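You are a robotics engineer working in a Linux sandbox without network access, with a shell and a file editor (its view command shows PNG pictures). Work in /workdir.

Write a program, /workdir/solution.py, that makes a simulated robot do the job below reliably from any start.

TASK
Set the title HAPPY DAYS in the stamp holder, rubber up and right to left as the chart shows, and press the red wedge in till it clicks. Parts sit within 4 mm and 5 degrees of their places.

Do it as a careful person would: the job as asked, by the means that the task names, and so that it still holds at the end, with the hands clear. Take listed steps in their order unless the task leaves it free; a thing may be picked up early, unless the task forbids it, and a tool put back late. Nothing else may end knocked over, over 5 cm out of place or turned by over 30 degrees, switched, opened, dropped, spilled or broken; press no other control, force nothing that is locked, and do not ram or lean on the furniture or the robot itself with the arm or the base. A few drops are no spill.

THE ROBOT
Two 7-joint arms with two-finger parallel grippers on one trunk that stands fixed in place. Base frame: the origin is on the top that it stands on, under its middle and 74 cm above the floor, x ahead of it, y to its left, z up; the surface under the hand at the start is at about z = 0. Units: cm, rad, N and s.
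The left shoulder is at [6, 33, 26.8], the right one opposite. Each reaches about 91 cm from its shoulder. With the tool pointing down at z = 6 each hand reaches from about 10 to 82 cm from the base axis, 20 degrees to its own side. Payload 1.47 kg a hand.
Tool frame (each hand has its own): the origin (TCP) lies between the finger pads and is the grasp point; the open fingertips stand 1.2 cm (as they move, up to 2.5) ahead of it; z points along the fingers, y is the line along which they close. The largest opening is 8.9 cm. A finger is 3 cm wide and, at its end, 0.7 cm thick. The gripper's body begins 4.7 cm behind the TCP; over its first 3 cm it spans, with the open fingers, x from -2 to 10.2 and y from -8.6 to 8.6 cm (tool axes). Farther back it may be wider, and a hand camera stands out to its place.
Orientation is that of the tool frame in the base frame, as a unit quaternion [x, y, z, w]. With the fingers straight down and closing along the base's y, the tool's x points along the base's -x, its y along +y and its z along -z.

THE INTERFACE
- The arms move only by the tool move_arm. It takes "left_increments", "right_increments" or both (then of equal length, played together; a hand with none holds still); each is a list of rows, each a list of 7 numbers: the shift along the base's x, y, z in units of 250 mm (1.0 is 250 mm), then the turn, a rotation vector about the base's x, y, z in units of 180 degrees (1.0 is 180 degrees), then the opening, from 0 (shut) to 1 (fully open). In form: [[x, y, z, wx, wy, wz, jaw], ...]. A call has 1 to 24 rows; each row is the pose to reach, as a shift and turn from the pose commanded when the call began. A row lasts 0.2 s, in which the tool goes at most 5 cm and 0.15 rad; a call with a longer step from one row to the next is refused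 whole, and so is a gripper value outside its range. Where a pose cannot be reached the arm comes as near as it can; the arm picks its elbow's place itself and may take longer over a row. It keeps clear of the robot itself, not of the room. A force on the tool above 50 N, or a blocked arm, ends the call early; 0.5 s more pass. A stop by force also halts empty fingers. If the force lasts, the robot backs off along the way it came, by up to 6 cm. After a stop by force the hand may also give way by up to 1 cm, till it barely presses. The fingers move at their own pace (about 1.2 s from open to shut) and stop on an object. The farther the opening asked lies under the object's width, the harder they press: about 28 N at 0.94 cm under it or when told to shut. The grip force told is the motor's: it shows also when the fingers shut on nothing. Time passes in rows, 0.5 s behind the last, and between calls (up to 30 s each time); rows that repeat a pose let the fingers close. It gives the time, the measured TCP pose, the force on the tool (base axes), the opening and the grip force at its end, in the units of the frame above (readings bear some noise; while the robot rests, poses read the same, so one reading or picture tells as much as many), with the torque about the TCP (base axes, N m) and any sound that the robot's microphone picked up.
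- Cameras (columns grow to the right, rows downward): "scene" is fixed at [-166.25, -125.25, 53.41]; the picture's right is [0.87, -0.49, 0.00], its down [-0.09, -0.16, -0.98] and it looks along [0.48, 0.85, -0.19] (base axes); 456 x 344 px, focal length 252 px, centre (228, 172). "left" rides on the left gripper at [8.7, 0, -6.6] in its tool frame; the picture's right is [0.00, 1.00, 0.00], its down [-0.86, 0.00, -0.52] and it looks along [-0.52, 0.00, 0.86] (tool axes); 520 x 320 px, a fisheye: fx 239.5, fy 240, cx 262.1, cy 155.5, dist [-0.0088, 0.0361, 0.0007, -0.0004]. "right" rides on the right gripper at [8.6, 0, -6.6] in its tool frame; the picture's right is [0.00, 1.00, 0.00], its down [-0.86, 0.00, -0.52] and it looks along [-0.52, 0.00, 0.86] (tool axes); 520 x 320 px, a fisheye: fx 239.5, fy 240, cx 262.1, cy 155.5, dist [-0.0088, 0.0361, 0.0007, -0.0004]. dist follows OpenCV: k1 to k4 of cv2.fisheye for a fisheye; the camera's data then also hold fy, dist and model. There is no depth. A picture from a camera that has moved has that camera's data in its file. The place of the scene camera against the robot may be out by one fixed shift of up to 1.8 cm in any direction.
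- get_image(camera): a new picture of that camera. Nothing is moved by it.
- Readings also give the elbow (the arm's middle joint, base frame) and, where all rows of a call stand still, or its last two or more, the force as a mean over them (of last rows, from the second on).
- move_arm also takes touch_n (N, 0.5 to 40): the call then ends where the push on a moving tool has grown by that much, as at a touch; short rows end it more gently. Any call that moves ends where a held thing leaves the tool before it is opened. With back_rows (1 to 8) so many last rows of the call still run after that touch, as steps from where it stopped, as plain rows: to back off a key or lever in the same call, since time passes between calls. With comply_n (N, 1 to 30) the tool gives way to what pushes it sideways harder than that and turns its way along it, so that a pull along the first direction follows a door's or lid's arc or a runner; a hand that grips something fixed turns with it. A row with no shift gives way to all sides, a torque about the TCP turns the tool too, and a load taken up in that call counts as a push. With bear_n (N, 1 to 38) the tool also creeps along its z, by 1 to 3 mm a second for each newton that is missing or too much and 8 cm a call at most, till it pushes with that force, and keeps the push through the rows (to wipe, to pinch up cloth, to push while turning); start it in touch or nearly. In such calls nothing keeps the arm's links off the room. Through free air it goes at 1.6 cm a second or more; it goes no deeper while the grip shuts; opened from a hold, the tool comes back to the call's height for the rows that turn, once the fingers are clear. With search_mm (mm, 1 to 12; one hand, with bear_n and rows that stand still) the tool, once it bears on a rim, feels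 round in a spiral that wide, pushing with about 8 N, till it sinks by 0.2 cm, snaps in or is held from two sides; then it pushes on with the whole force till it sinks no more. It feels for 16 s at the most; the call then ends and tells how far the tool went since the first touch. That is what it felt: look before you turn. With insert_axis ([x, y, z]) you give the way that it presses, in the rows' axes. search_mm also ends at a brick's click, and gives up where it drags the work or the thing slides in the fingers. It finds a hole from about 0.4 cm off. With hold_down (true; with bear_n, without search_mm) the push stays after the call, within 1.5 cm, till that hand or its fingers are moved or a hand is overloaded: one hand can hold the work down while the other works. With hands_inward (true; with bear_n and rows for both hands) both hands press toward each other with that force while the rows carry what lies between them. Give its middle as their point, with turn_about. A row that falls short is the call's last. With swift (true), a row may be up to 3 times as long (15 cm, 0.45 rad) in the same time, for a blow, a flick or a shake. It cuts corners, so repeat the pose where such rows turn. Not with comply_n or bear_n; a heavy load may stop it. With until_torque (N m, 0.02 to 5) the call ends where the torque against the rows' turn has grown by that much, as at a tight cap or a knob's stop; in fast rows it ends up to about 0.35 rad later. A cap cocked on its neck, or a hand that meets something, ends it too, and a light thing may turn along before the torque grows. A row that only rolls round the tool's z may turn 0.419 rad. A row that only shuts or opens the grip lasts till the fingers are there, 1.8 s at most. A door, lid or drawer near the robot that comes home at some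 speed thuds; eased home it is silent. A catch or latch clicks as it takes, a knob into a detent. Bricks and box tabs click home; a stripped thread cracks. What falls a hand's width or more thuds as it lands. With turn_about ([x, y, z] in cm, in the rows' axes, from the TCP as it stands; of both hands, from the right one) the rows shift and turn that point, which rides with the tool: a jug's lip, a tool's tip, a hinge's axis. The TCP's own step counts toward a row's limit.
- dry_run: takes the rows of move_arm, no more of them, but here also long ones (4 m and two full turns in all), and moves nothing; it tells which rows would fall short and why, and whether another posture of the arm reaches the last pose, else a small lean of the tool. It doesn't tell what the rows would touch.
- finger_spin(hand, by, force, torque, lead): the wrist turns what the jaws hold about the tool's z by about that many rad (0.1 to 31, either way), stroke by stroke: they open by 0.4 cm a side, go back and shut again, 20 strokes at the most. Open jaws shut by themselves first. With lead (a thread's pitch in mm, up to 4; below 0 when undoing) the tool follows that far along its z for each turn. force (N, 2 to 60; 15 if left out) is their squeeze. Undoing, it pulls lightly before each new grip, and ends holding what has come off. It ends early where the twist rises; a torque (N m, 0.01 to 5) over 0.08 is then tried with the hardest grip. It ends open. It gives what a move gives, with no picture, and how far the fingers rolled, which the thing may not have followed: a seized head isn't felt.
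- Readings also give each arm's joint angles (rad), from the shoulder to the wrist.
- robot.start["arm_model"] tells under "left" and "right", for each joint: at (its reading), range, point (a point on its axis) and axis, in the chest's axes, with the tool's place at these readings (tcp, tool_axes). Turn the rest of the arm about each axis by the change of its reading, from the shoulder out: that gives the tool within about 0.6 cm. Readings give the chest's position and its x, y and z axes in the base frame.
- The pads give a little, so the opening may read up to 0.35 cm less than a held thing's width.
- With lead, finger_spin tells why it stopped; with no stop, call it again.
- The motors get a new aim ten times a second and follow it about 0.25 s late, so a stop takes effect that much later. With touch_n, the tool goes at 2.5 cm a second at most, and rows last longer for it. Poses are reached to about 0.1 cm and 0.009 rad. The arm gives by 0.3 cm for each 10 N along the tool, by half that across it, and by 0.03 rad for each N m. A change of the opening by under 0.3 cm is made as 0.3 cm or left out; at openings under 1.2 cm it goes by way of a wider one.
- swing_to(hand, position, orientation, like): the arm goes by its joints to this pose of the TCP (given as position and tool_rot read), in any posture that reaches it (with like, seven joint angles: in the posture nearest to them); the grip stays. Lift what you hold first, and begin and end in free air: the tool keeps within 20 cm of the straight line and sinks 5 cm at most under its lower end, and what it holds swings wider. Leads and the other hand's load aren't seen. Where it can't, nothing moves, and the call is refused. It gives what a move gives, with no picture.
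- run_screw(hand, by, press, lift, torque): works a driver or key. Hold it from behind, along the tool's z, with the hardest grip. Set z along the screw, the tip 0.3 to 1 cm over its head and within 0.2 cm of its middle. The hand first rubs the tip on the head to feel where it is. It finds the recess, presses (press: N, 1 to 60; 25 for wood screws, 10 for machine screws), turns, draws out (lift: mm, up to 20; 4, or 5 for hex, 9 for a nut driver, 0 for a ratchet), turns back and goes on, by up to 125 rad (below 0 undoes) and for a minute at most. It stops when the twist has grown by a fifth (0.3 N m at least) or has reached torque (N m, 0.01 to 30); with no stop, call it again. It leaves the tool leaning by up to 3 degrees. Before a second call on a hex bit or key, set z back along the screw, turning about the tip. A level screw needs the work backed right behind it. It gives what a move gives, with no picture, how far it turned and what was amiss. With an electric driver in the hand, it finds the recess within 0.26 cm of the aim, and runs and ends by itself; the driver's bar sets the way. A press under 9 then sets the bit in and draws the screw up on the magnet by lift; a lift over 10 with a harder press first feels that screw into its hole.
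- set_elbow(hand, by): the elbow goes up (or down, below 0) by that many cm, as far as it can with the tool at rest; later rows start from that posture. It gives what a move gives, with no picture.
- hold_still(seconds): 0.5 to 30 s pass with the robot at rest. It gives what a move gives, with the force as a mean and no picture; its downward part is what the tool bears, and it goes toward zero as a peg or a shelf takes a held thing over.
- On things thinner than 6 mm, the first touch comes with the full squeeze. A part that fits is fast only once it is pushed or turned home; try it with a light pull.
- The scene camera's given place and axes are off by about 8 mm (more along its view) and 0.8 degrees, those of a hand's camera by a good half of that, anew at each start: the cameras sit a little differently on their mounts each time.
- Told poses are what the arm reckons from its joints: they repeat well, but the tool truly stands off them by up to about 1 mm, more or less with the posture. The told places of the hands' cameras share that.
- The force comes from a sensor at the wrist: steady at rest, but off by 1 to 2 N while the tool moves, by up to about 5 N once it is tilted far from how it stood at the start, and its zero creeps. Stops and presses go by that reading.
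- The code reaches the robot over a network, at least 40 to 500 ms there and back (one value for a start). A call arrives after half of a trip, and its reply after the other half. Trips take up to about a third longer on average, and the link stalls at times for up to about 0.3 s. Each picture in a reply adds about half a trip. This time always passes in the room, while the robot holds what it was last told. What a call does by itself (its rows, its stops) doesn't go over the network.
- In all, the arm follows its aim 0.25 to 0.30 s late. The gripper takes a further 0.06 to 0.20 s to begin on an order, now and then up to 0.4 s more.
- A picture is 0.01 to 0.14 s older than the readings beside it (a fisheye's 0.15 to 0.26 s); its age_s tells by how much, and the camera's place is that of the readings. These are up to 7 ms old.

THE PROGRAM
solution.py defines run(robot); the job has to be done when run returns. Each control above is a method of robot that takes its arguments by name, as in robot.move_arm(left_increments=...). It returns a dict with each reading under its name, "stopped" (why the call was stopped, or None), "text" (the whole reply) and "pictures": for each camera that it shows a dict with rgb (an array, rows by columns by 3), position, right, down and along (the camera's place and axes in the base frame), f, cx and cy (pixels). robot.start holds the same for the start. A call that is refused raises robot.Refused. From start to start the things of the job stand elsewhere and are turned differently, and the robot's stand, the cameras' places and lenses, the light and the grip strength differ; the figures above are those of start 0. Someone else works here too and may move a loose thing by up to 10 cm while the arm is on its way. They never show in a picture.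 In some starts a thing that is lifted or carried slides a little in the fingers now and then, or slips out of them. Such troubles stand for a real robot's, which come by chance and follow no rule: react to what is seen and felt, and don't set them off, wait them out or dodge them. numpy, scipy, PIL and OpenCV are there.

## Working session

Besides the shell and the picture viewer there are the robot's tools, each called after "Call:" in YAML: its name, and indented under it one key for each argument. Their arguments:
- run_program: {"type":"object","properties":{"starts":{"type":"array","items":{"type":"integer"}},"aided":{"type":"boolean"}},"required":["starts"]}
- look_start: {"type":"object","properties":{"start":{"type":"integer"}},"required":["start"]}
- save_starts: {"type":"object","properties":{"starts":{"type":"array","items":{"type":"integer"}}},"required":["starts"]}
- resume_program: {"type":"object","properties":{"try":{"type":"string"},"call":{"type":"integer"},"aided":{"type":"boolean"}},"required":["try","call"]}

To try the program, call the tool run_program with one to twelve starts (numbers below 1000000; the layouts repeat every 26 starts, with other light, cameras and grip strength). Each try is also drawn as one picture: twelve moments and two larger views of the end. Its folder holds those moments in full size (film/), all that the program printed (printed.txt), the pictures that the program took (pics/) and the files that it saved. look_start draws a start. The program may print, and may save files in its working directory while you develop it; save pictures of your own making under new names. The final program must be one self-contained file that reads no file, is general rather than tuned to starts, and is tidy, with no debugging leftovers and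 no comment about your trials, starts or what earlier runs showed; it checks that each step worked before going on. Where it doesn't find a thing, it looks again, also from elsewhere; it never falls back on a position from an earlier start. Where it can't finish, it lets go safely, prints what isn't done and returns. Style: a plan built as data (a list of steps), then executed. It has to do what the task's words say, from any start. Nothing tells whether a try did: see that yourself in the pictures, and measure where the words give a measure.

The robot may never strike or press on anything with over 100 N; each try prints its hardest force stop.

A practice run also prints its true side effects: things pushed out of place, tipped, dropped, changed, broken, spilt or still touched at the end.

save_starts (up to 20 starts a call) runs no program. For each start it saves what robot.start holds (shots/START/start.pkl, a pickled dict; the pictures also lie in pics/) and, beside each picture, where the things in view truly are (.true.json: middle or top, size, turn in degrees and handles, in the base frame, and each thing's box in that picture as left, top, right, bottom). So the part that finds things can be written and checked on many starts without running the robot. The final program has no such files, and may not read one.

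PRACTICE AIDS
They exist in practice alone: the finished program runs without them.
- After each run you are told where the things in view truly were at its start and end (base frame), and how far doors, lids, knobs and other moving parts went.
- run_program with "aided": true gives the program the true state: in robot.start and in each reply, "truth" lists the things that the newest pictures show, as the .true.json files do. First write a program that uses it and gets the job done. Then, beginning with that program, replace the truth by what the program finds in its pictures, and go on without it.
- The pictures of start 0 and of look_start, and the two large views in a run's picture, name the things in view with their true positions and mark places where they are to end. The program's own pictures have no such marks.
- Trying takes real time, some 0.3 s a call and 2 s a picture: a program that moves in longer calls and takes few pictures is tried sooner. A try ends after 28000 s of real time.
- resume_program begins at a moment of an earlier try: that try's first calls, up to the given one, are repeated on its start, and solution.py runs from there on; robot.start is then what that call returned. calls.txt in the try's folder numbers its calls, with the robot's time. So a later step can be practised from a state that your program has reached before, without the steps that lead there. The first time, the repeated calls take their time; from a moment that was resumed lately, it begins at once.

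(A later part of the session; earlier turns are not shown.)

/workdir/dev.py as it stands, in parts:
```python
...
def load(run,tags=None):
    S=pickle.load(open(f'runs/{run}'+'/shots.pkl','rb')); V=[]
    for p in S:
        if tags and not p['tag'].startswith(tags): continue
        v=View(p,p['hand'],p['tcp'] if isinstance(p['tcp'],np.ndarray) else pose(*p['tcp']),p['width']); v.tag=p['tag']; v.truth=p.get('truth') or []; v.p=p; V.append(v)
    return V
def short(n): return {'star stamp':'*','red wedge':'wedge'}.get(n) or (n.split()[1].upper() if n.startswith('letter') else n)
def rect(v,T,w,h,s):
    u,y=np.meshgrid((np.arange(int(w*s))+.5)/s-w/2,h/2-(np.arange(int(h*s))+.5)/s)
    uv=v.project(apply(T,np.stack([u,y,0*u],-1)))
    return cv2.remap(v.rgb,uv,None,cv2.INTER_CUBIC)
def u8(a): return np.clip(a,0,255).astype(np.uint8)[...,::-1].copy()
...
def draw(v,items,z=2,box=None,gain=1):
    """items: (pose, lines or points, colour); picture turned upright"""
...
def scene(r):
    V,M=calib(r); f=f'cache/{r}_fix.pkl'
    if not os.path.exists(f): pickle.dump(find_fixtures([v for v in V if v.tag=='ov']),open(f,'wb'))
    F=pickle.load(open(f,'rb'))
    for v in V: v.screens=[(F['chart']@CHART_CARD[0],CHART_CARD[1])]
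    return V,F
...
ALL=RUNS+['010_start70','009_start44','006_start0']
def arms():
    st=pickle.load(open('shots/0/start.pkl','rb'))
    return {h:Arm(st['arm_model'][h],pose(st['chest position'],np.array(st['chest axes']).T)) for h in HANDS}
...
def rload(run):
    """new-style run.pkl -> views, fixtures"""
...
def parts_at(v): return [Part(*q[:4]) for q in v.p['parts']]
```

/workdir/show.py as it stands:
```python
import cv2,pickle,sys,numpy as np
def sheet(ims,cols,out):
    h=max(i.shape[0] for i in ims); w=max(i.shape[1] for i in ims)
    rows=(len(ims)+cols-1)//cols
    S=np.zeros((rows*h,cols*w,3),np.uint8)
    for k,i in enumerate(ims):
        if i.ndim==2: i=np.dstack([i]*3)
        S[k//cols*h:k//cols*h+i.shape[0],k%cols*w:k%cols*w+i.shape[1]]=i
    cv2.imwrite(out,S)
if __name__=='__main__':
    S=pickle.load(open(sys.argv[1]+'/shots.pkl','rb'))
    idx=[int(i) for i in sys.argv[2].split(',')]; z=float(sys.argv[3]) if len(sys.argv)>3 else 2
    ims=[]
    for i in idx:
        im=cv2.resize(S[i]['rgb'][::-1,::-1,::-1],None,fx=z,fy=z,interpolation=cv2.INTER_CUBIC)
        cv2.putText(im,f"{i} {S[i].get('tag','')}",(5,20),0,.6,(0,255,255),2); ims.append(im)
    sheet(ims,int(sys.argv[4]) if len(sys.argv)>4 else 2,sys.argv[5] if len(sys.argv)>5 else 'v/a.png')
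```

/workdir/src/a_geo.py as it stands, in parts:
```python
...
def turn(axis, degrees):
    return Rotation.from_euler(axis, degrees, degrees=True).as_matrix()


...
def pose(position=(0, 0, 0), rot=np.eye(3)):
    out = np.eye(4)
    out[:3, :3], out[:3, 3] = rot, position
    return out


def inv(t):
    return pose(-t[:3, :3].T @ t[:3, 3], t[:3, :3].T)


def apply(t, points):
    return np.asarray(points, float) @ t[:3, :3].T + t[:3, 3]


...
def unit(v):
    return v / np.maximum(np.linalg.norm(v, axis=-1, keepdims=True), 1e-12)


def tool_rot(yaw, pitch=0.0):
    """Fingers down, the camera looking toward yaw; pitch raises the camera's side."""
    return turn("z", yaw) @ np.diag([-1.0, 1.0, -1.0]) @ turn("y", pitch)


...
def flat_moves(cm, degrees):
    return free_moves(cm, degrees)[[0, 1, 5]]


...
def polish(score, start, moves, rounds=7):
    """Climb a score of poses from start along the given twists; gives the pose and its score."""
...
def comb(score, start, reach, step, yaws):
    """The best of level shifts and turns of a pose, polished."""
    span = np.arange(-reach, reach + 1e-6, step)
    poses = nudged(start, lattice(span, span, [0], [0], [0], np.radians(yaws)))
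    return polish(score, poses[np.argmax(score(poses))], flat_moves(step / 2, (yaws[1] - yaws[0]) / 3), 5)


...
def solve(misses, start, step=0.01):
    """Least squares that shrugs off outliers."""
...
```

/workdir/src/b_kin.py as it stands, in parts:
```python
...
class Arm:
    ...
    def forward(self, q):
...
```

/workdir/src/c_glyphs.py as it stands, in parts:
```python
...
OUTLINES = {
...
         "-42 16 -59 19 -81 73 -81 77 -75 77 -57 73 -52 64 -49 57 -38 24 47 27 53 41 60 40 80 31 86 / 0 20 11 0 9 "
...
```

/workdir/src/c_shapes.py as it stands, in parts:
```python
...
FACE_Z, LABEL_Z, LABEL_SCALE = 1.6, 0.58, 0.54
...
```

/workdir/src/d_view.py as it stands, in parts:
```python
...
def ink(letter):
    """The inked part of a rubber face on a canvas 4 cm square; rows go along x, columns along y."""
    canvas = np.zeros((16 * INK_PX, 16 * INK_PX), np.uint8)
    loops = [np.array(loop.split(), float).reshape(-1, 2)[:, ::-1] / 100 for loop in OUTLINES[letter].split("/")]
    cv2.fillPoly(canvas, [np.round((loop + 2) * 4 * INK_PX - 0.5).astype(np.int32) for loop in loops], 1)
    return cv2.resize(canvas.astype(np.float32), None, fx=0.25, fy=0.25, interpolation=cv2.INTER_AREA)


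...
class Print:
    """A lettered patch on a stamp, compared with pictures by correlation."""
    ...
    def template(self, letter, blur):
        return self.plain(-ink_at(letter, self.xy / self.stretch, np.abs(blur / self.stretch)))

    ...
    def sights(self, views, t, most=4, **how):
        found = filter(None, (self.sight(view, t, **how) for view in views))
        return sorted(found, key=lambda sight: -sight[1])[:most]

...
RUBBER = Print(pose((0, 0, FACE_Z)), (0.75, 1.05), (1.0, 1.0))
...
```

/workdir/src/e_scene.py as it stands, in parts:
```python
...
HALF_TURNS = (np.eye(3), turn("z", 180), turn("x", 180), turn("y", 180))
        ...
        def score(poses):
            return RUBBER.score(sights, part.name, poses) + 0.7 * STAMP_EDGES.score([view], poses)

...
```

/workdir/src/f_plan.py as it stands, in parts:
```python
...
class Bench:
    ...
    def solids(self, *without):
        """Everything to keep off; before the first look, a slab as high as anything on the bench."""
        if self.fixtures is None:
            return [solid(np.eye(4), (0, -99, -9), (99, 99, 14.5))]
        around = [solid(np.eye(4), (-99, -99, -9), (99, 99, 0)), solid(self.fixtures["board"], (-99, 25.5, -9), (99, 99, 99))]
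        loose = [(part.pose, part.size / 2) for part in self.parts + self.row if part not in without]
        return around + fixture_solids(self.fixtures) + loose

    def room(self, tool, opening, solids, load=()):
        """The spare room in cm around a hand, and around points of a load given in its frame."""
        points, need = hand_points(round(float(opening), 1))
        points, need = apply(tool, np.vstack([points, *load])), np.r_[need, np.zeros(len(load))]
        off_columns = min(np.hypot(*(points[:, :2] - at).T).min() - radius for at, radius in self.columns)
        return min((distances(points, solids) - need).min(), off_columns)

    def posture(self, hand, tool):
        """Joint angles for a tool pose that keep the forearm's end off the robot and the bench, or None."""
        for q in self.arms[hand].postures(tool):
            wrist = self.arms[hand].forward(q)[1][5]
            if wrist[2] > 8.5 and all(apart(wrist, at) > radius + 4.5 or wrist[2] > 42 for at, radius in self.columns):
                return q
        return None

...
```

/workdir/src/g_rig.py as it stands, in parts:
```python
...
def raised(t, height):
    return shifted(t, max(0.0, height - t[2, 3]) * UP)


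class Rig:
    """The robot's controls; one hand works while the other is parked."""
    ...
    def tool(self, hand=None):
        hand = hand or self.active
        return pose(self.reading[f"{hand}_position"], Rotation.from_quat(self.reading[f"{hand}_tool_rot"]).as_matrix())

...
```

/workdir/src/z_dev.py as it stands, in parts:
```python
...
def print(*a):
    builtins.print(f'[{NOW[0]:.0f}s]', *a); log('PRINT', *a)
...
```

View /workdir/o.png

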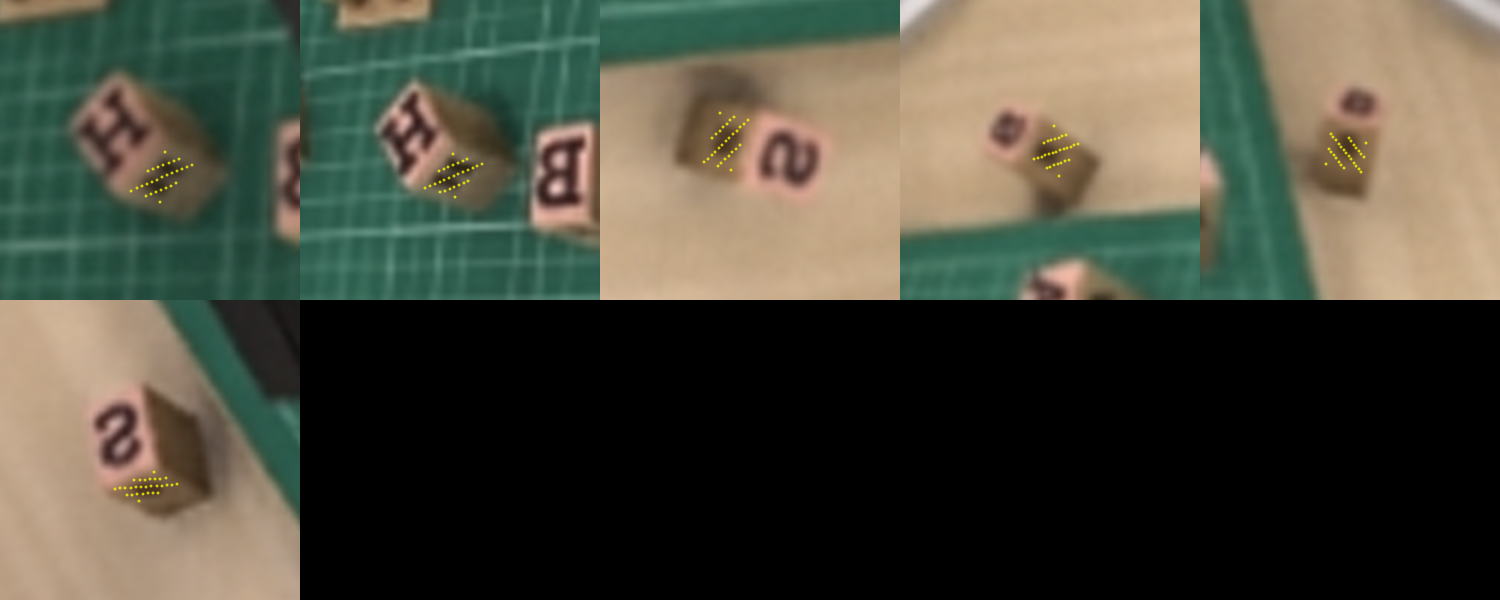

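```bash
cd /workdir && cat > t21.py <<'EOF'
from dev import *
V,F=rload('014_start7')
ims=[]
for k,at in ((12,(34.04,13.03)),(13,(34.04,13.03)),(16,(34.4,15)),(17,(34.4,15)),(20,(34.4,15)),(21,(34.4,15))):
    ims.append(draw(V[k],[],6,((*at,3),500,450),1.3))
cv2.imwrite('o.png',np.vstack([np.hstack(ims[:3]),np.hstack(ims[3:])]))
EOF
python3 t21.py
```

```text
(no output)
```

View /workdir/o.png

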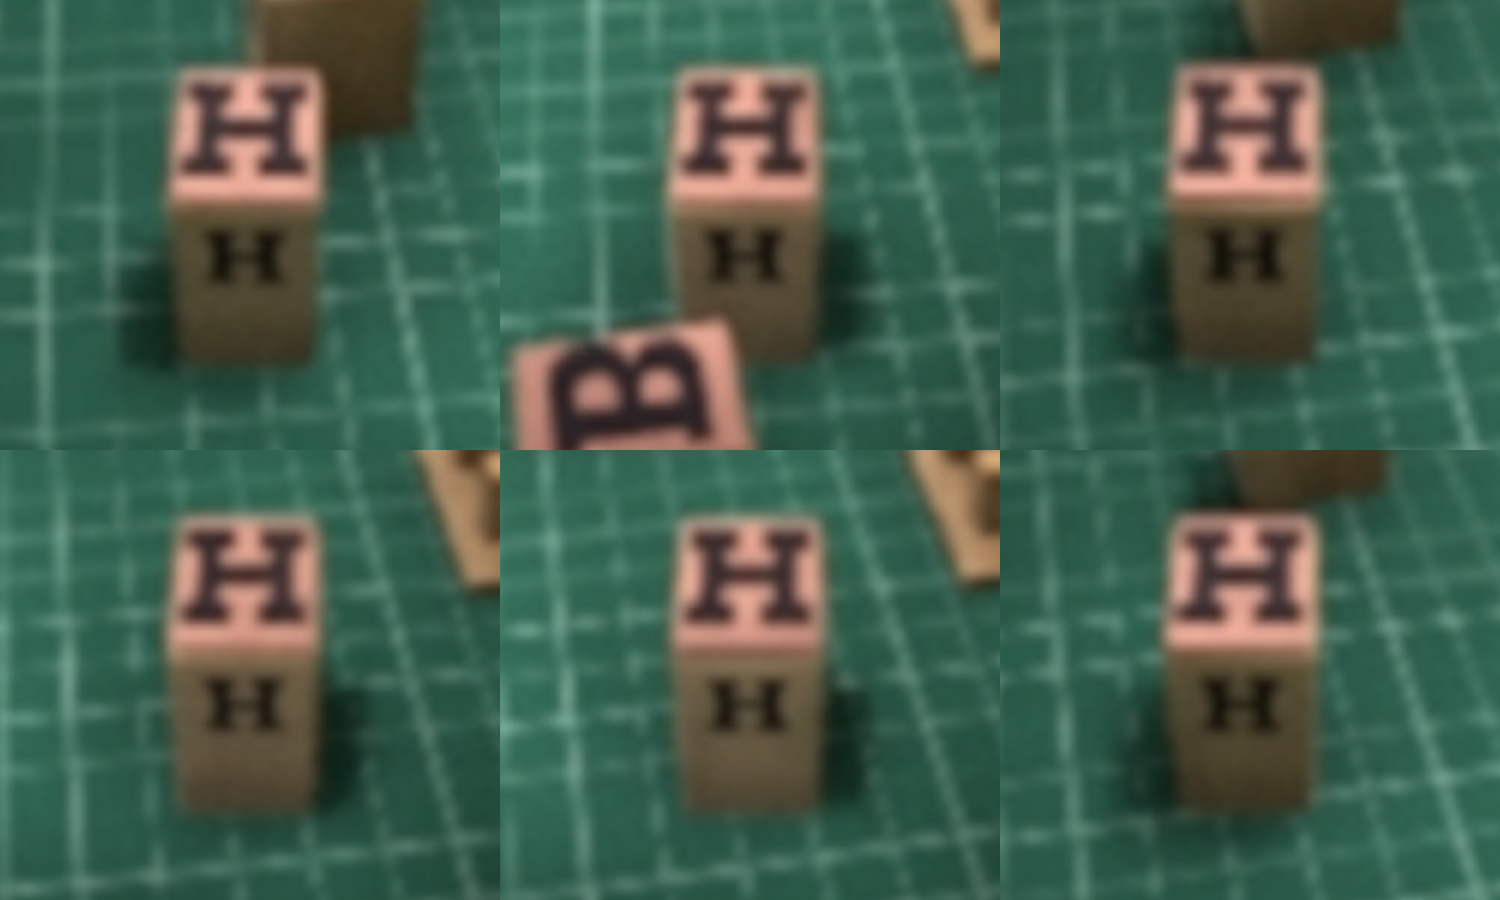

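```bash
cd /workdir && grep -v '^   \.' runs/014_start1/log.txt | cut -c1-260 | sed -n '/set S/,$p' | grep -v refused; cat > t21.py <<'EOF'
from dev import *
V,F=rload('014_start1')
ims=[]
ks=[v.k for v in V if v.tag=='views_of']; print(ks)
for k,at in ((23,(30.5,25.15,3)),(24,(30.5,25.15,3)),(ks[2],(18.3,-16.75,1.6)),(ks[3],(18.3,-16.75,1.6))):
    ims.append(draw(V[k],[],6,(at,375,450),1.3))
cv2.imwrite('o.png',np.hstack(ims))
EOF
python3 t21.py
```

```text
[383s #42] STEP set S as number 10
[390s #44] noted [('S', [18.33, -16.81, 1.65], 158, 1.0, 1, 1)]  []
[390s #44] PICK S left [ 18.33 -16.81   1.65] w 2.4 open 3.6 pitch 0 goal [30.4 11.   4.2]
[402s #44] PRINT S: no clear way for the arm
[402s #44] PICK S left [ 18.33 -16.81   1.65] w 2.4 open 3.6 pitch 0 goal [30.4 11.   4.2]
[414s #45] hover [ 0.01 -0.06  0.  ] 3.2 [('TRUE', 'letter s stamp', [0.06, 0.06, -0.05], 0, 0)]
[422s #46] held [ 0.    0.   -0.02] 0.5 1.26 [('TRUE', 'letter s stamp', [-0.01, -0.02, -0.02], 0, 0)]
[427s #46] lowered 0.35
[434s #47] after [0.06 0.02 0.  ] [('TRUE', 'letter s stamp', [-0.04, -0.09, 0.0], 0, 0)]
[434s #47] STEP put the wedge in behind the row
[446s #50] noted [('wedge', [44.97, 27.23, 2.95], 87, 1.0, 1, 1)]  [1.28, 0.97, 0.78, 0.75, 0.38, 0.42]
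[446s #50] PICK wedge left [44.97 27.23  2.95] w 2.3 open 3.5 pitch 0 goal [30.4 12.   4.1]
[452s #51] hover [0.15 0.05 0.  ] -1.0 [('TRUE', 'red wedge', [-0.02, -0.08, 0.05], -180, 0)]
[463s #52] held [ 0.   -0.   -0.05] 0.0 1.55 [('TRUE', 'red wedge', [0.03, -0.03, -0.03], -180, 1)]
[468s #52] lowered 0.19
[470s #53] after [ 0.23 -0.05  0.  ] [('TRUE', 'red wedge', [0.06, -0.04, 0.2], -180, 0)]
[470s #53] STEP press the wedge in till it clicks
[491s #53] STEP check the finished row
[495s #54] row [('H', [0.1, 0.03]), ('A', [0.1, 0.06]), ('P', [0.09, 0.07]), ('P', [0.07, 0.08]), ('Y', [0.06, 0.06]), ('*', [0.02, -0.01]), ('D', [0.01, -0.0]), ('A', [-0.04, 0.06]), ('Y', [-0.05, 0.06]), ('S', [-0.08, 0.06]), ('wedge', False)]
[497s #55] row [('wedge', False)]
[498s #56] row [('wedge', False)]
[501s #57] row [('wedge', [0.13, -0.03])]
[504s #57] END cpu 14
[23, 24, 43, 44, 48, 49, 50, 54, 55, 56, 57]
```

View /workdir/o.png

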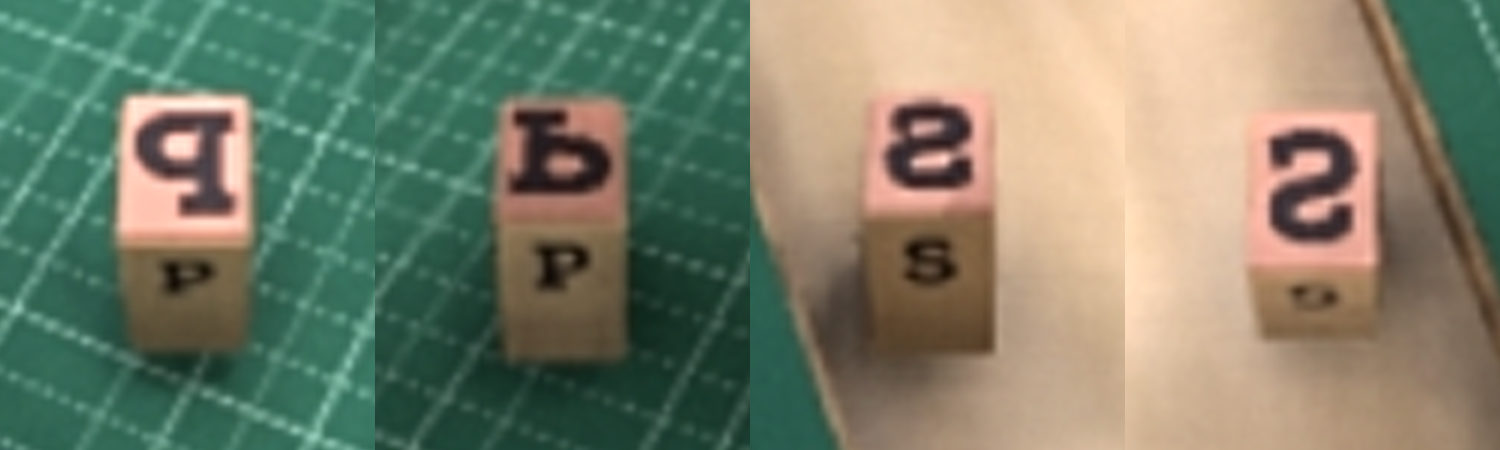

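```bash
cd /workdir && cat src/c_glyphs.py | grep -A3 -E '"(H|S)"' | cut -c1-200; fc-list 2>/dev/null | head; find / -iname "*serif*bold*.ttf" 2>/dev/null | head -3; cat > t22.py <<'EOF'
from dev import *
data={'H':[], 'S':[]}
sets=[rload(r)[0] for r in ('014_start1','014_start7','014_start17')]+[scene(r)[0] for r in ALL]
for n,V in enumerate(sets):
    for v in V:
        for t in v.truth:
            L=short(t['name'])
            if L in data and t['tilt']<3:
                T=pose(t['centre'],turn('z',t['yaw'])); T[2,3]+=.05
                s=RUBBER.sights([v],T,slant=.6)
                if s and s[0][1]>45:
                    T2,val=comb(lambda p:RUBBER.score(s,L,p)+RUBBER.score(s,L,p@pose(rot=HALF_TURNS[1])),T,.3,.1,(-3.,0.,3.))
                    if val>1.6:
                        data[L].append((n,s[0][1],rect(v,T2@pose((0,0,FACE_Z)),2.4,3.0,40),v,T2))
pickle.dump({L:[d[:3] for d in D] for L,D in data.items()},open('cache/hs.pkl','wb'))
ims=[]
for L,D in data.items():
    print(L,len(D),np.percentile([d[1] for d in D],[10,50,90,100]))
    close=[d for d in D if d[1]>110]
    m=np.mean([d[2]/d[2][20:100,20:76].mean() for d in close],0)*130
    ims+=[u8(m),u8(128+4*(m-m[::-1,::-1]))]
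    for d in sorted(D,key=lambda d:-d[1])[:40]:
        s=RUBBER.sights([d[3]],d[4])
        a=[polish(lambda p:RUBBER.score(s,L,p),d[4]@pose(rot=f),flat_moves(.04,2))[1] for f in HALF_TURNS[:2]]
        print(f'{d[0]}:{d[1]:.0f}:{(a[0]-a[1])*100:.1f}',end='  ')
    print()
cv2.imwrite('o.png',cv2.resize(np.hstack(ims),None,fx=4,fy=4,interpolation=cv2.INTER_CUBIC))
EOF
python3 t22.py
```

```text
    "H": "-74 81 -77 78 -77 59 -64 49 -62 43 -61 -39 -64 -48 -77 -57 -77 -78 -70 -81 -25 -81 -18 -78 -17 -58 -30 "
         "-43 -29 -19 -19 -12 23 -14 29 -21 29 -45 14 -60 16 -78 21 -81 77 -79 77 -55 65 -51 60 -39 61 45 65 52 77 "
         "57 77 81 22 83 16 80 15 59 27 50 29 43 28 23 18 16 -21 16 -29 22 -31 43 -15 64 -19 81 -39 84",
    "A": "-8 85 -16 73 -61 -43 -66 -49 -77 -52 -77 -81 -22 -81 -17 -73 -17 -57 -24 -48 -24 -42 -8 -36 15 -37 24 "
--
    "S": "-40 73 -48 67 -53 56 -53 38 -48 31 -30 29 -18 47 -3 52 15 48 21 35 9 21 -31 11 -53 -4 -60 -20 -61 -40 "
         "-53 -61 -37 -75 -13 -83 26 -81 51 -73 59 -60 58 -43 51 -30 34 -31 21 -51 6 -55 -16 -51 -23 -41 -23 -33 "
         "-17 -22 -9 -16 37 -3 53 9 59 29 53 55 38 71 11 80 -14 80",
    "B": "-55 70 -65 55 -66 41 -63 29 -51 15 -49 8 -65 -7 -72 -26 -70 -46 -62 -63 -46 -75 -26 -80 62 -81 73 -76 77 "
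H 148 [  57.87  101.7   259.46 1055.29]
15:1055:0.3  16:748:-0.3  15:680:-0.0  15:664:0.2  16:417:0.0  15:406:0.2  16:393:0.2  15:388:0.2  15:334:-0.1  1:263:-0.0  1:263:0.1  1:263:0.4  1:262:0.4  1:262:-0.1  1:260:-0.2  1:259:0.3  14:243:0.1  15:243:-0.0  15:233:0.1  16:233:0.0  11:228:0.2  2:224:0.5  17:211:0.1  8:207:0.5  15:197:0.0  16:184:-0.0  17:183:0.2  17:183:0.3  0:183:0.1  17:174:-0.0  0:174:0.1  17:166:-0.1  16:155:0.1  2:151:-0.1  8:148:0.1  17:147:-0.1  0:143:0.1  12:142:-0.2  15:135:-0.1  10:133:-0.0  
S 67 [ 51.57  67.35 113.92 275.38]
0:275:3.8  0:246:4.1  0:227:3.7  0:153:3.8  0:151:4.6  0:141:3.5  0:119:3.8  17:111:2.8  12:109:3.4  0:107:3.8  12:106:3.4  17:106:3.3  6:104:3.0  6:103:3.1  0:102:4.0  3:99:4.0  8:94:3.2  3:92:3.9  5:91:3.5  0:89:5.0  10:86:2.7  15:83:3.6  2:82:3.3  17:81:3.2  5:79:3.6  15:78:3.2  8:77:3.3  12:75:4.2  2:74:2.9  10:73:3.6  16:73:3.9  6:71:4.1  17:71:2.8  16:67:3.4  11:67:3.3  3:66:4.4  4:66:3.6  2:65:2.5  11:65:4.8  14:65:3.1  
```

View /workdir/o.png

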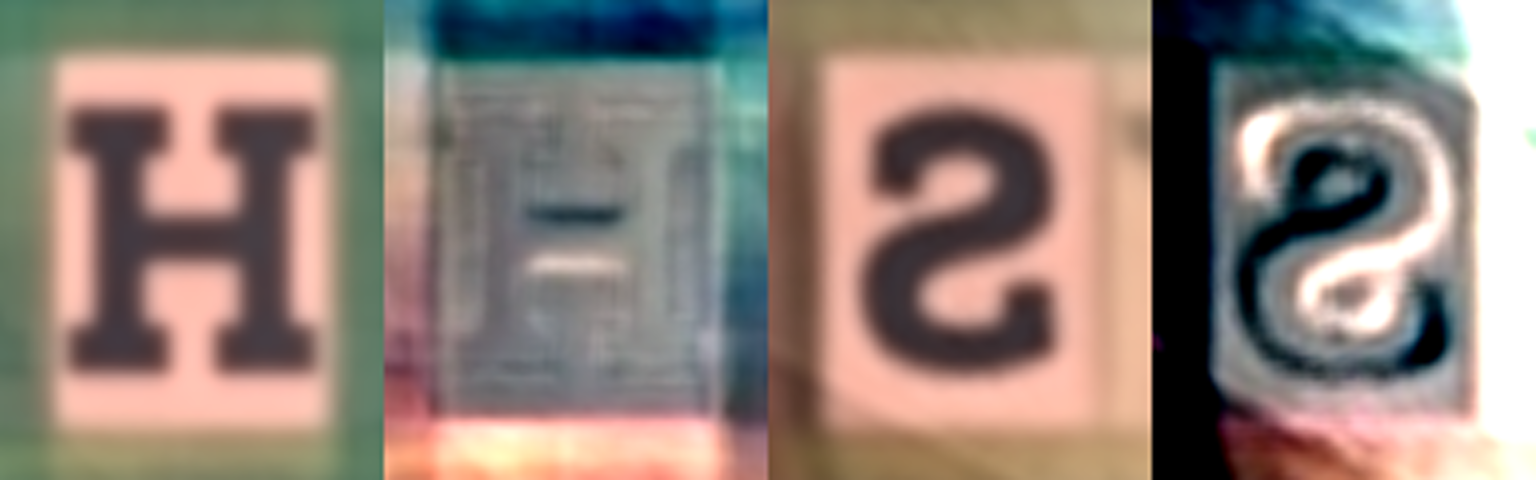

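```bash
cd /workdir && cat > t23.py <<'EOF'
from dev import *
D=[]
sets=[rload(r)[0] for r in ('014_start1','014_start7','014_start17')]+[scene(r)[0] for r in ALL]
for n,V in enumerate(sets):
    for v in V:
        for t in v.truth:
            L=short(t['name'])
            if L=='H' and t['tilt']<3:
                T=pose(t['centre'],turn('z',t['yaw'])); T[2,3]+=.05
                s=RUBBER.sights([v],T,slant=.6)
                if s and s[0][1]>45:
                    T2,val=comb(lambda p:RUBBER.score(s,L,p)+RUBBER.score(s,L,p@pose(rot=HALF_TURNS[1])),T,.3,.1,(-3.,0.,3.))
                    if val>1.6: D.append((n,s,T2))
def setH(d,a=77,b=81,c=56,e=62,f=29,g=16,h=14,k=48):
    q=[(f,h),(f,k),(g,c),(g,b),(a,b),(a,c),(e,k)]
    right=[(x,y+d*(y==h)) for x,y in q]+[(x,-y+d*(y==h)) for x,y in q[::-1]]
    OUTLINES['H']=' '.join(f'{x} {y}' for x,y in right+[(-x,y) for x,y in right[::-1]])
    ink.cache_clear(); Print.template.cache_clear()
def fit(): return np.mean([polish(lambda p:RUBBER.score(s,'H',p),T,flat_moves(.04,2))[1] for n,s,T in D if s[0][1]>150])
print('old',fit())
P=dict(a=77,b=81,c=56,e=62,f=29,g=16,h=14,k=48)
setH(1,**P); bestv=fit()
for it in range(2):
  for k in P:
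    for dd in (-1,1):
        while True:
            Q={**P,k:P[k]+dd}; setH(1,**Q); v=fit()
            if v>bestv+1e-5: P,bestv=Q,v
            else: break
print(P,bestv)
setH(1,**P); print(OUTLINES['H'])
R=[]
for n,s,T in D:
    a=[polish(lambda p:RUBBER.score(s,'H',p),T@pose(rot=f),flat_moves(.04,2))[1] for f in HALF_TURNS[:2]]
    e=unit(apply(inv(T),s[0][0].eye))
    R.append((n,s[0][1],(a[0]-a[1])*1000,*e))
R=np.array(R)
for lo,hi in ((45,70),(70,100),(100,140),(140,240),(240,2000)):
    r=R[(R[:,1]>lo)&(R[:,1]<=hi)]; print(lo,hi,len(r),r[:,2].mean().round(2),r[:,2].std().round(2),(r[:,2]>0).mean().round(2),np.corrcoef(r[:,2],r[:,4])[0,1].round(2))
for n in range(len(sets)):
    r=R[R[:,0]==n]; r=r[r[:,1]<125]
    if len(r): print(n,len(r),np.average(r[:,2],weights=r[:,1]).round(2),end=' | ')
EOF
python3 t23.py
```

```text
old 0.9687555107546001
{'a': 79, 'b': 83, 'c': 56, 'e': 61, 'f': 30, 'g': 14, 'h': 15, 'k': 50} 0.9763472539747075
30 16 30 50 14 56 14 83 79 83 79 56 61 50 61 -50 79 -56 79 -83 14 -83 14 -56 30 -50 30 -14 -30 -14 -30 -50 -14 -56 -14 -83 -79 -83 -79 -56 -61 -50 -61 50 -79 56 -79 83 -14 83 -14 56 -30 50 -30 16
45 70 41 1.57 1.73 0.78 -0.51
70 100 28 1.73 1.22 0.89 -0.42
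100 140 41 1.24 1.52 0.76 -0.78
140 240 20 1.46 1.14 0.9 -0.64
240 2000 18 1.18 1.1 0.83 -0.25
0 9 0.29 | 1 16 0.99 | 2 6 1.32 | 3 4 2.67 | 4 6 2.08 | 5 5 2.27 | 6 3 -0.09 | 7 4 1.38 | 8 6 1.71 | 9 4 0.95 | 10 4 1.62 | 11 6 2.11 | 12 4 2.27 | 13 5 1.36 | 14 5 1.53 | 15 4 2.64 | 16 4 2.36 | 17 8 1.86 | 
```

```bash
cd /workdir && cat >> t23.py <<'EOF'
print()
r=R[(np.abs(R[:,4])<.22)&(R[:,1]>80)]; print(len(r),r[:,2].mean(),r[:,2].std(),(r[:,2]>0).mean())
r=R[(R[:,0]==1)&(R[:,1]>80)]; print(r[:,[1,2,3,4]].round(2).tolist())
EOF
python3 t23.py | tail -2; grep -v '^   \.' runs/014_start17/log.txt | cut -c1-230 | head -30
```

```text
56 1.6676966618512883 1.0628681815556695 0.9464285714285714
[[122.65, 0.5, -0.03, 0.7], [121.36, 2.07, 0.02, -0.7], [262.7, 2.02, 0.01, -0.54], [123.85, -1.21, -0.03, 0.7], [122.1, 2.04, 0.03, -0.7], [263.46, 0.44, -0.02, 0.54], [122.42, 3.59, 0.03, -0.7], [123.64, -0.19, -0.03, 0.7], [261.92, 2.35, 0.02, -0.54], [119.46, -0.43, -0.02, 0.71], [125.37, 2.13, 0.03, -0.7], [259.98, -0.3, -0.03, 0.54], [119.97, 1.05, 0.04, -0.71], [124.4, -2.01, -0.02, 0.7], [259.24, 1.98, 0.02, -0.55], [119.74, -2.14, -0.02, 0.71], [124.34, 4.17, 0.03, -0.7], [261.74, 0.13, -0.03, 0.54], [120.31, 3.37, 0.03, -0.71], [125.35, -0.18, -0.02, 0.7], [262.64, 1.94, 0.02, -0.54]]
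[0s #-1] STEP find the holder and the parts
[67s #11] bench [('wedge', [33.8, 19.7, 2.0], 0), ('P', [27.5, -23.5, 3.0], 1), ('O', [27.5, -29.0, 3.0], 1), ('Y', [28.7, 25.2, 3.0], 1), ('R', [34.5, -21.0, 3.0], 1), ('Y', [20.3, -32.2, 3.0], 1), ('D', [29.8, -16.2, 3.0], 1), (
[67s #11] STEP set H as number 1
[83s #13] noted [('H', [27.55, 19.54, 3.05], 94, 1.0, 0, 1)]  []
[83s #13] PICK H right [27.55 19.54  3.05] w 1.8 open 3.0 pitch 0 goal [31.5 32.   3. ]
[89s #14] hover [-0.01  0.01  0.  ] 0.1 [('TRUE', 'letter h stamp', [-0.05, -0.05, -0.05], -180, 0)]
[98s #15] held [-0.    0.   -0.05] 0.9 1.26 [('TRUE', 'letter h stamp', [-0.09, 0.05, -0.05], 179, 0)]
[118s #17] noted [('H', [31.5, 31.99, 3.05], -87, 1.0, 1, 1)]  []
[118s #17] PICK H left [31.5  31.99  3.05] w 2.4 open 3.6 pitch 0 goal [ 25.5 -10.2   4.2]
[118s #17] PRINT H: no clear way for the arm
[118s #17] PICK H left [31.5  31.99  3.05] w 2.4 open 3.6 pitch 0 goal [ 25.5 -10.2   4.2]
[118s #17] PRINT H: no clear way for the arm
[118s #17] PICK H left [31.5  31.99  3.05] w 2.4 open 3.6 pitch 0 goal [ 25.5 -10.2   4.2]
[118s #17] PRINT H: no clear way for the arm
[118s #17] PICK H left [31.5  31.99  3.05] w 2.4 open 3.6 pitch 0 goal [ 25.5 -10.2   4.2]
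[118s #17] PRINT H: no clear way for the arm
[118s #17] PICK H left [31.5  31.99  3.05] w 2.4 open 3.6 pitch 0 goal [ 25.5 -10.2   4.2]
[118s #17] PRINT H: no clear way for the arm
[118s #17] PICK H left [31.5  31.99  3.05] w 2.4 open 3.6 pitch 0 goal [ 25.5 -10.2   4.2]
[118s #17] PRINT H: no clear way for the arm
[118s #17] PICK H left [31.5  31.99  3.05] w 2.4 open 3.6 pitch 0 goal [ 25.5 -10.2   4.2]
[118s #17] PRINT H: no clear way for the arm
[118s #17] PICK H left [31.5  31.99  3.05] w 2.4 open 3.6 pitch 0 goal [ 25.5 -10.2   4.2]
[118s #17] PRINT H: no clear way for the arm
[118s #17] PICK H left [31.5  31.99  3.05] w 2.4 open 3.6 pitch 0 goal [ 25.5 -10.2   4.2]
[118s #17] PRINT H: no clear way for the arm
[118s #17] PICK H left [31.5  31.99  3.05] w 2.4 open 3.6 pitch 0 goal [ 25.5 -10.2   4.2]
[118s #17] PRINT H: no clear way for the arm
[118s #17] PICK H left [31.5  31.99  3.05] w 2.4 open 3.6 pitch 0 goal [ 25.5 -10.2   4.2]
[118s #17] PRINT H: no clear way for the arm
```

```bash
cd /workdir && cat > t24.py <<'EOF'
from dev import *
class Fake:
    start=pickle.load(open('shots/0/start.pkl','rb'))
def rig_at(v,F):
    r=Rig(Fake); r.bench.fixtures=F; r.bench.parts=parts_at(v); r.active=v.hand
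    r.reading={**r.reading,f'{v.hand}_position':v.tool[:3,3],f'{v.hand}_tool_rot':Rotation.from_matrix(v.tool[:3,:3]).as_quat(),f'{v.hand}_width':v.opening,f'{v.hand}_joint angles':r.bench.posture(v.hand,v.tool)}
    return r
if __name__=='__main__':
    V,F=rload('014_start17')
    r=rig_at(V[17],F); print(r.tool(),r.reading['right_joint angles'])
    t=pose(r.arms['right'].shoulder+turn('z',-165)@(42,0,0),tool_rot(15)); q=r.bench.posture('right',t); print(q)
    a=r.reading['right_joint angles']
    for qq in np.linspace(a,q,12):
        T=r.arms['right'].forward(qq)[0]; print(T[:3,3],r.bench.room(T,8.9,r.bench.solids()),r.bench.room(T,8.9,[r.bench.shoulder['left']]))
    for h in (13,17,21,26,32): print(h,r.arms['right'].solve(raised(r.tool(),h),a))
EOF
python3 t24.py; sed -n '/PICK P right \[15.72/,/no clear way/p' runs/014_start1/log.txt | cut -c1-150 | head -16;  sed -n '/PICK S/,/hover/p' runs/014_start1/log.txt | cut -c1-150 | head -34
```

```text
[[-1.   -0.07  0.07 29.05]
 [-0.07  1.    0.   31.8 ]
 [-0.07 -0.   -1.   13.42]
 [ 0.    0.    0.    1.  ]] [ 1.25  0.86  0.    1.05 -0.07  1.21 -1.93]
[-2.88 -0.19  0.    2.13  0.    1.2   0.  ]
[29.05 31.8  13.42] 1.4 1.4
[50.07 17.67 15.67] 0.14301066954919256 1.4
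[63.9  -2.78 17.77] -14.724428305675852 1.4
[ 68.9  -26.23  19.68] -20.42090657938199 1.4
[ 64.87 -49.08  21.4 ] -15.716590549941388 1.4
[ 53.01 -68.03  22.91] -6.3945114769562945 1.4
[ 35.64 -80.61  24.19] 1.4 1.4
[ 15.74 -85.51  25.22] 1.4 1.4
[ -3.56 -82.72  26.01] 1.4 1.4
[-19.51 -73.41  26.53] 1.4 1.4
[-30.15 -59.62  26.79] 1.4 1.4
[-34.54 -43.88  26.78] 1.4 1.4
13 [ 1.25  0.86  0.    1.05 -0.07  1.21 -1.93]
17 [ 1.25  0.85  0.    0.97 -0.07  1.3  -1.94]
21 [ 1.25  0.86  0.    0.84 -0.07  1.42 -1.94]
26 None
32 None
[130s #20] PICK P right [15.72 22.19  1.65] w 2.4 open 3.6 pitch 0 goal [30.4  0.2  4.2]
   . [132s #20] set_jaws r [30.42, -1.42, 11.6] F [-0.1, 0.1, -0.3] w 3.48  
[132s #20] refused 0 False it found no way there; nothing moved
   . [134s #20] travel r [30.42, -1.42, 11.6] F [0.2, 0.2, 0.0] w 3.48  
   . [138s #20] travel r [23.69, 12.67, 8.39] F [0.0, 0.2, -0.2] w 3.48  
[138s #20] refused 0 True it found no way there; nothing moved
   . [139s #20] glide r [23.73, 12.67, 12.95] F [-0.1, 0.2, -0.1] w 3.48  
[139s #20] refused 13 False it found no way there; nothing moved
   . [140s #20] travel r [23.86, 12.75, 13.04] F [0.1, 0.6, -0.2] w 3.48  
   . [141s #20] travel r [23.68, 12.7, 13.02] F [-0.2, 0.4, -0.1] w 3.48  
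[141s #20] refused 13 True it found no way there; nothing moved
   . [142s #20] glide r [23.7, 12.65, 16.95] F [0.1, 0.1, -0.1] w 3.48  
[142s #20] refused 17 False it found no way there; nothing moved
   . [144s #20] travel r [23.81, 12.78, 17.07] F [0.0, 0.2, 0.0] w 3.48  
   . [144s #20] travel r [23.71, 12.64, 16.99] F [-0.1, 0.3, 0.0] w 3.48  
[144s #20] refused 17 True it found no way there; nothing moved
[390s #44] PICK S left [ 18.33 -16.81   1.65] w 2.4 open 3.6 pitch 0 goal [30.4 11.   4.2]
   . [393s #44] travel r [31.47, -33.55, 16.63] F [0.2, 0.1, 0.6] w 8.88  
   . [395s #44] travel r [23.56, -58.53, 20.58] F [0.3, 0.2, 0.3] w 8.88  
   . [397s #44] travel r [-6.5, -67.27, 23.93] F [0.1, 0.1, 0.5] w 8.88  
   . [400s #44] travel r [-34.5, -43.97, 26.84] F [0.0, 0.4, 0.1] w 8.88  
   . [402s #44] set_jaws l [-1.29, 74.37, 26.76] F [-0.2, 0.2, -0.1] w 3.48  
[402s #44] PRINT S: no clear way for the arm
[402s #44] PICK S left [ 18.33 -16.81   1.65] w 2.4 open 3.6 pitch 0 goal [30.4 11.   4.2]
   . [403s #44] travel l [-1.28, 74.37, 26.76] F [-0.1, 0.2, -0.1] w 3.48  
   . [406s #44] travel l [38.03, 63.73, 23.82] F [-0.3, 0.3, -0.2] w 3.48  
   . [408s #44] travel l [51.16, 22.72, 20.47] F [-0.2, 0.3, -0.2] w 3.48  
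   . [411s #44] travel l [23.24, -12.11, 17.01] F [-0.3, 0.4, -0.3] w 3.48  
   . [412s #44] travel l [19.07, -17.07, 16.94] F [-0.4, 0.4, -0.3] w 3.48  
   . [414s #44] glide l [19.06, -17.09, 8.42] F [-0.1, 0.3, -0.2] w 3.48  
   . [414s #45] confirm S 0.98
[414s #45] hover [ 0.01 -0.06  0.  ] 3.2 [('TRUE', 'letter s stamp', [0.06, 0.06, -0.05], 0, 0)]
```

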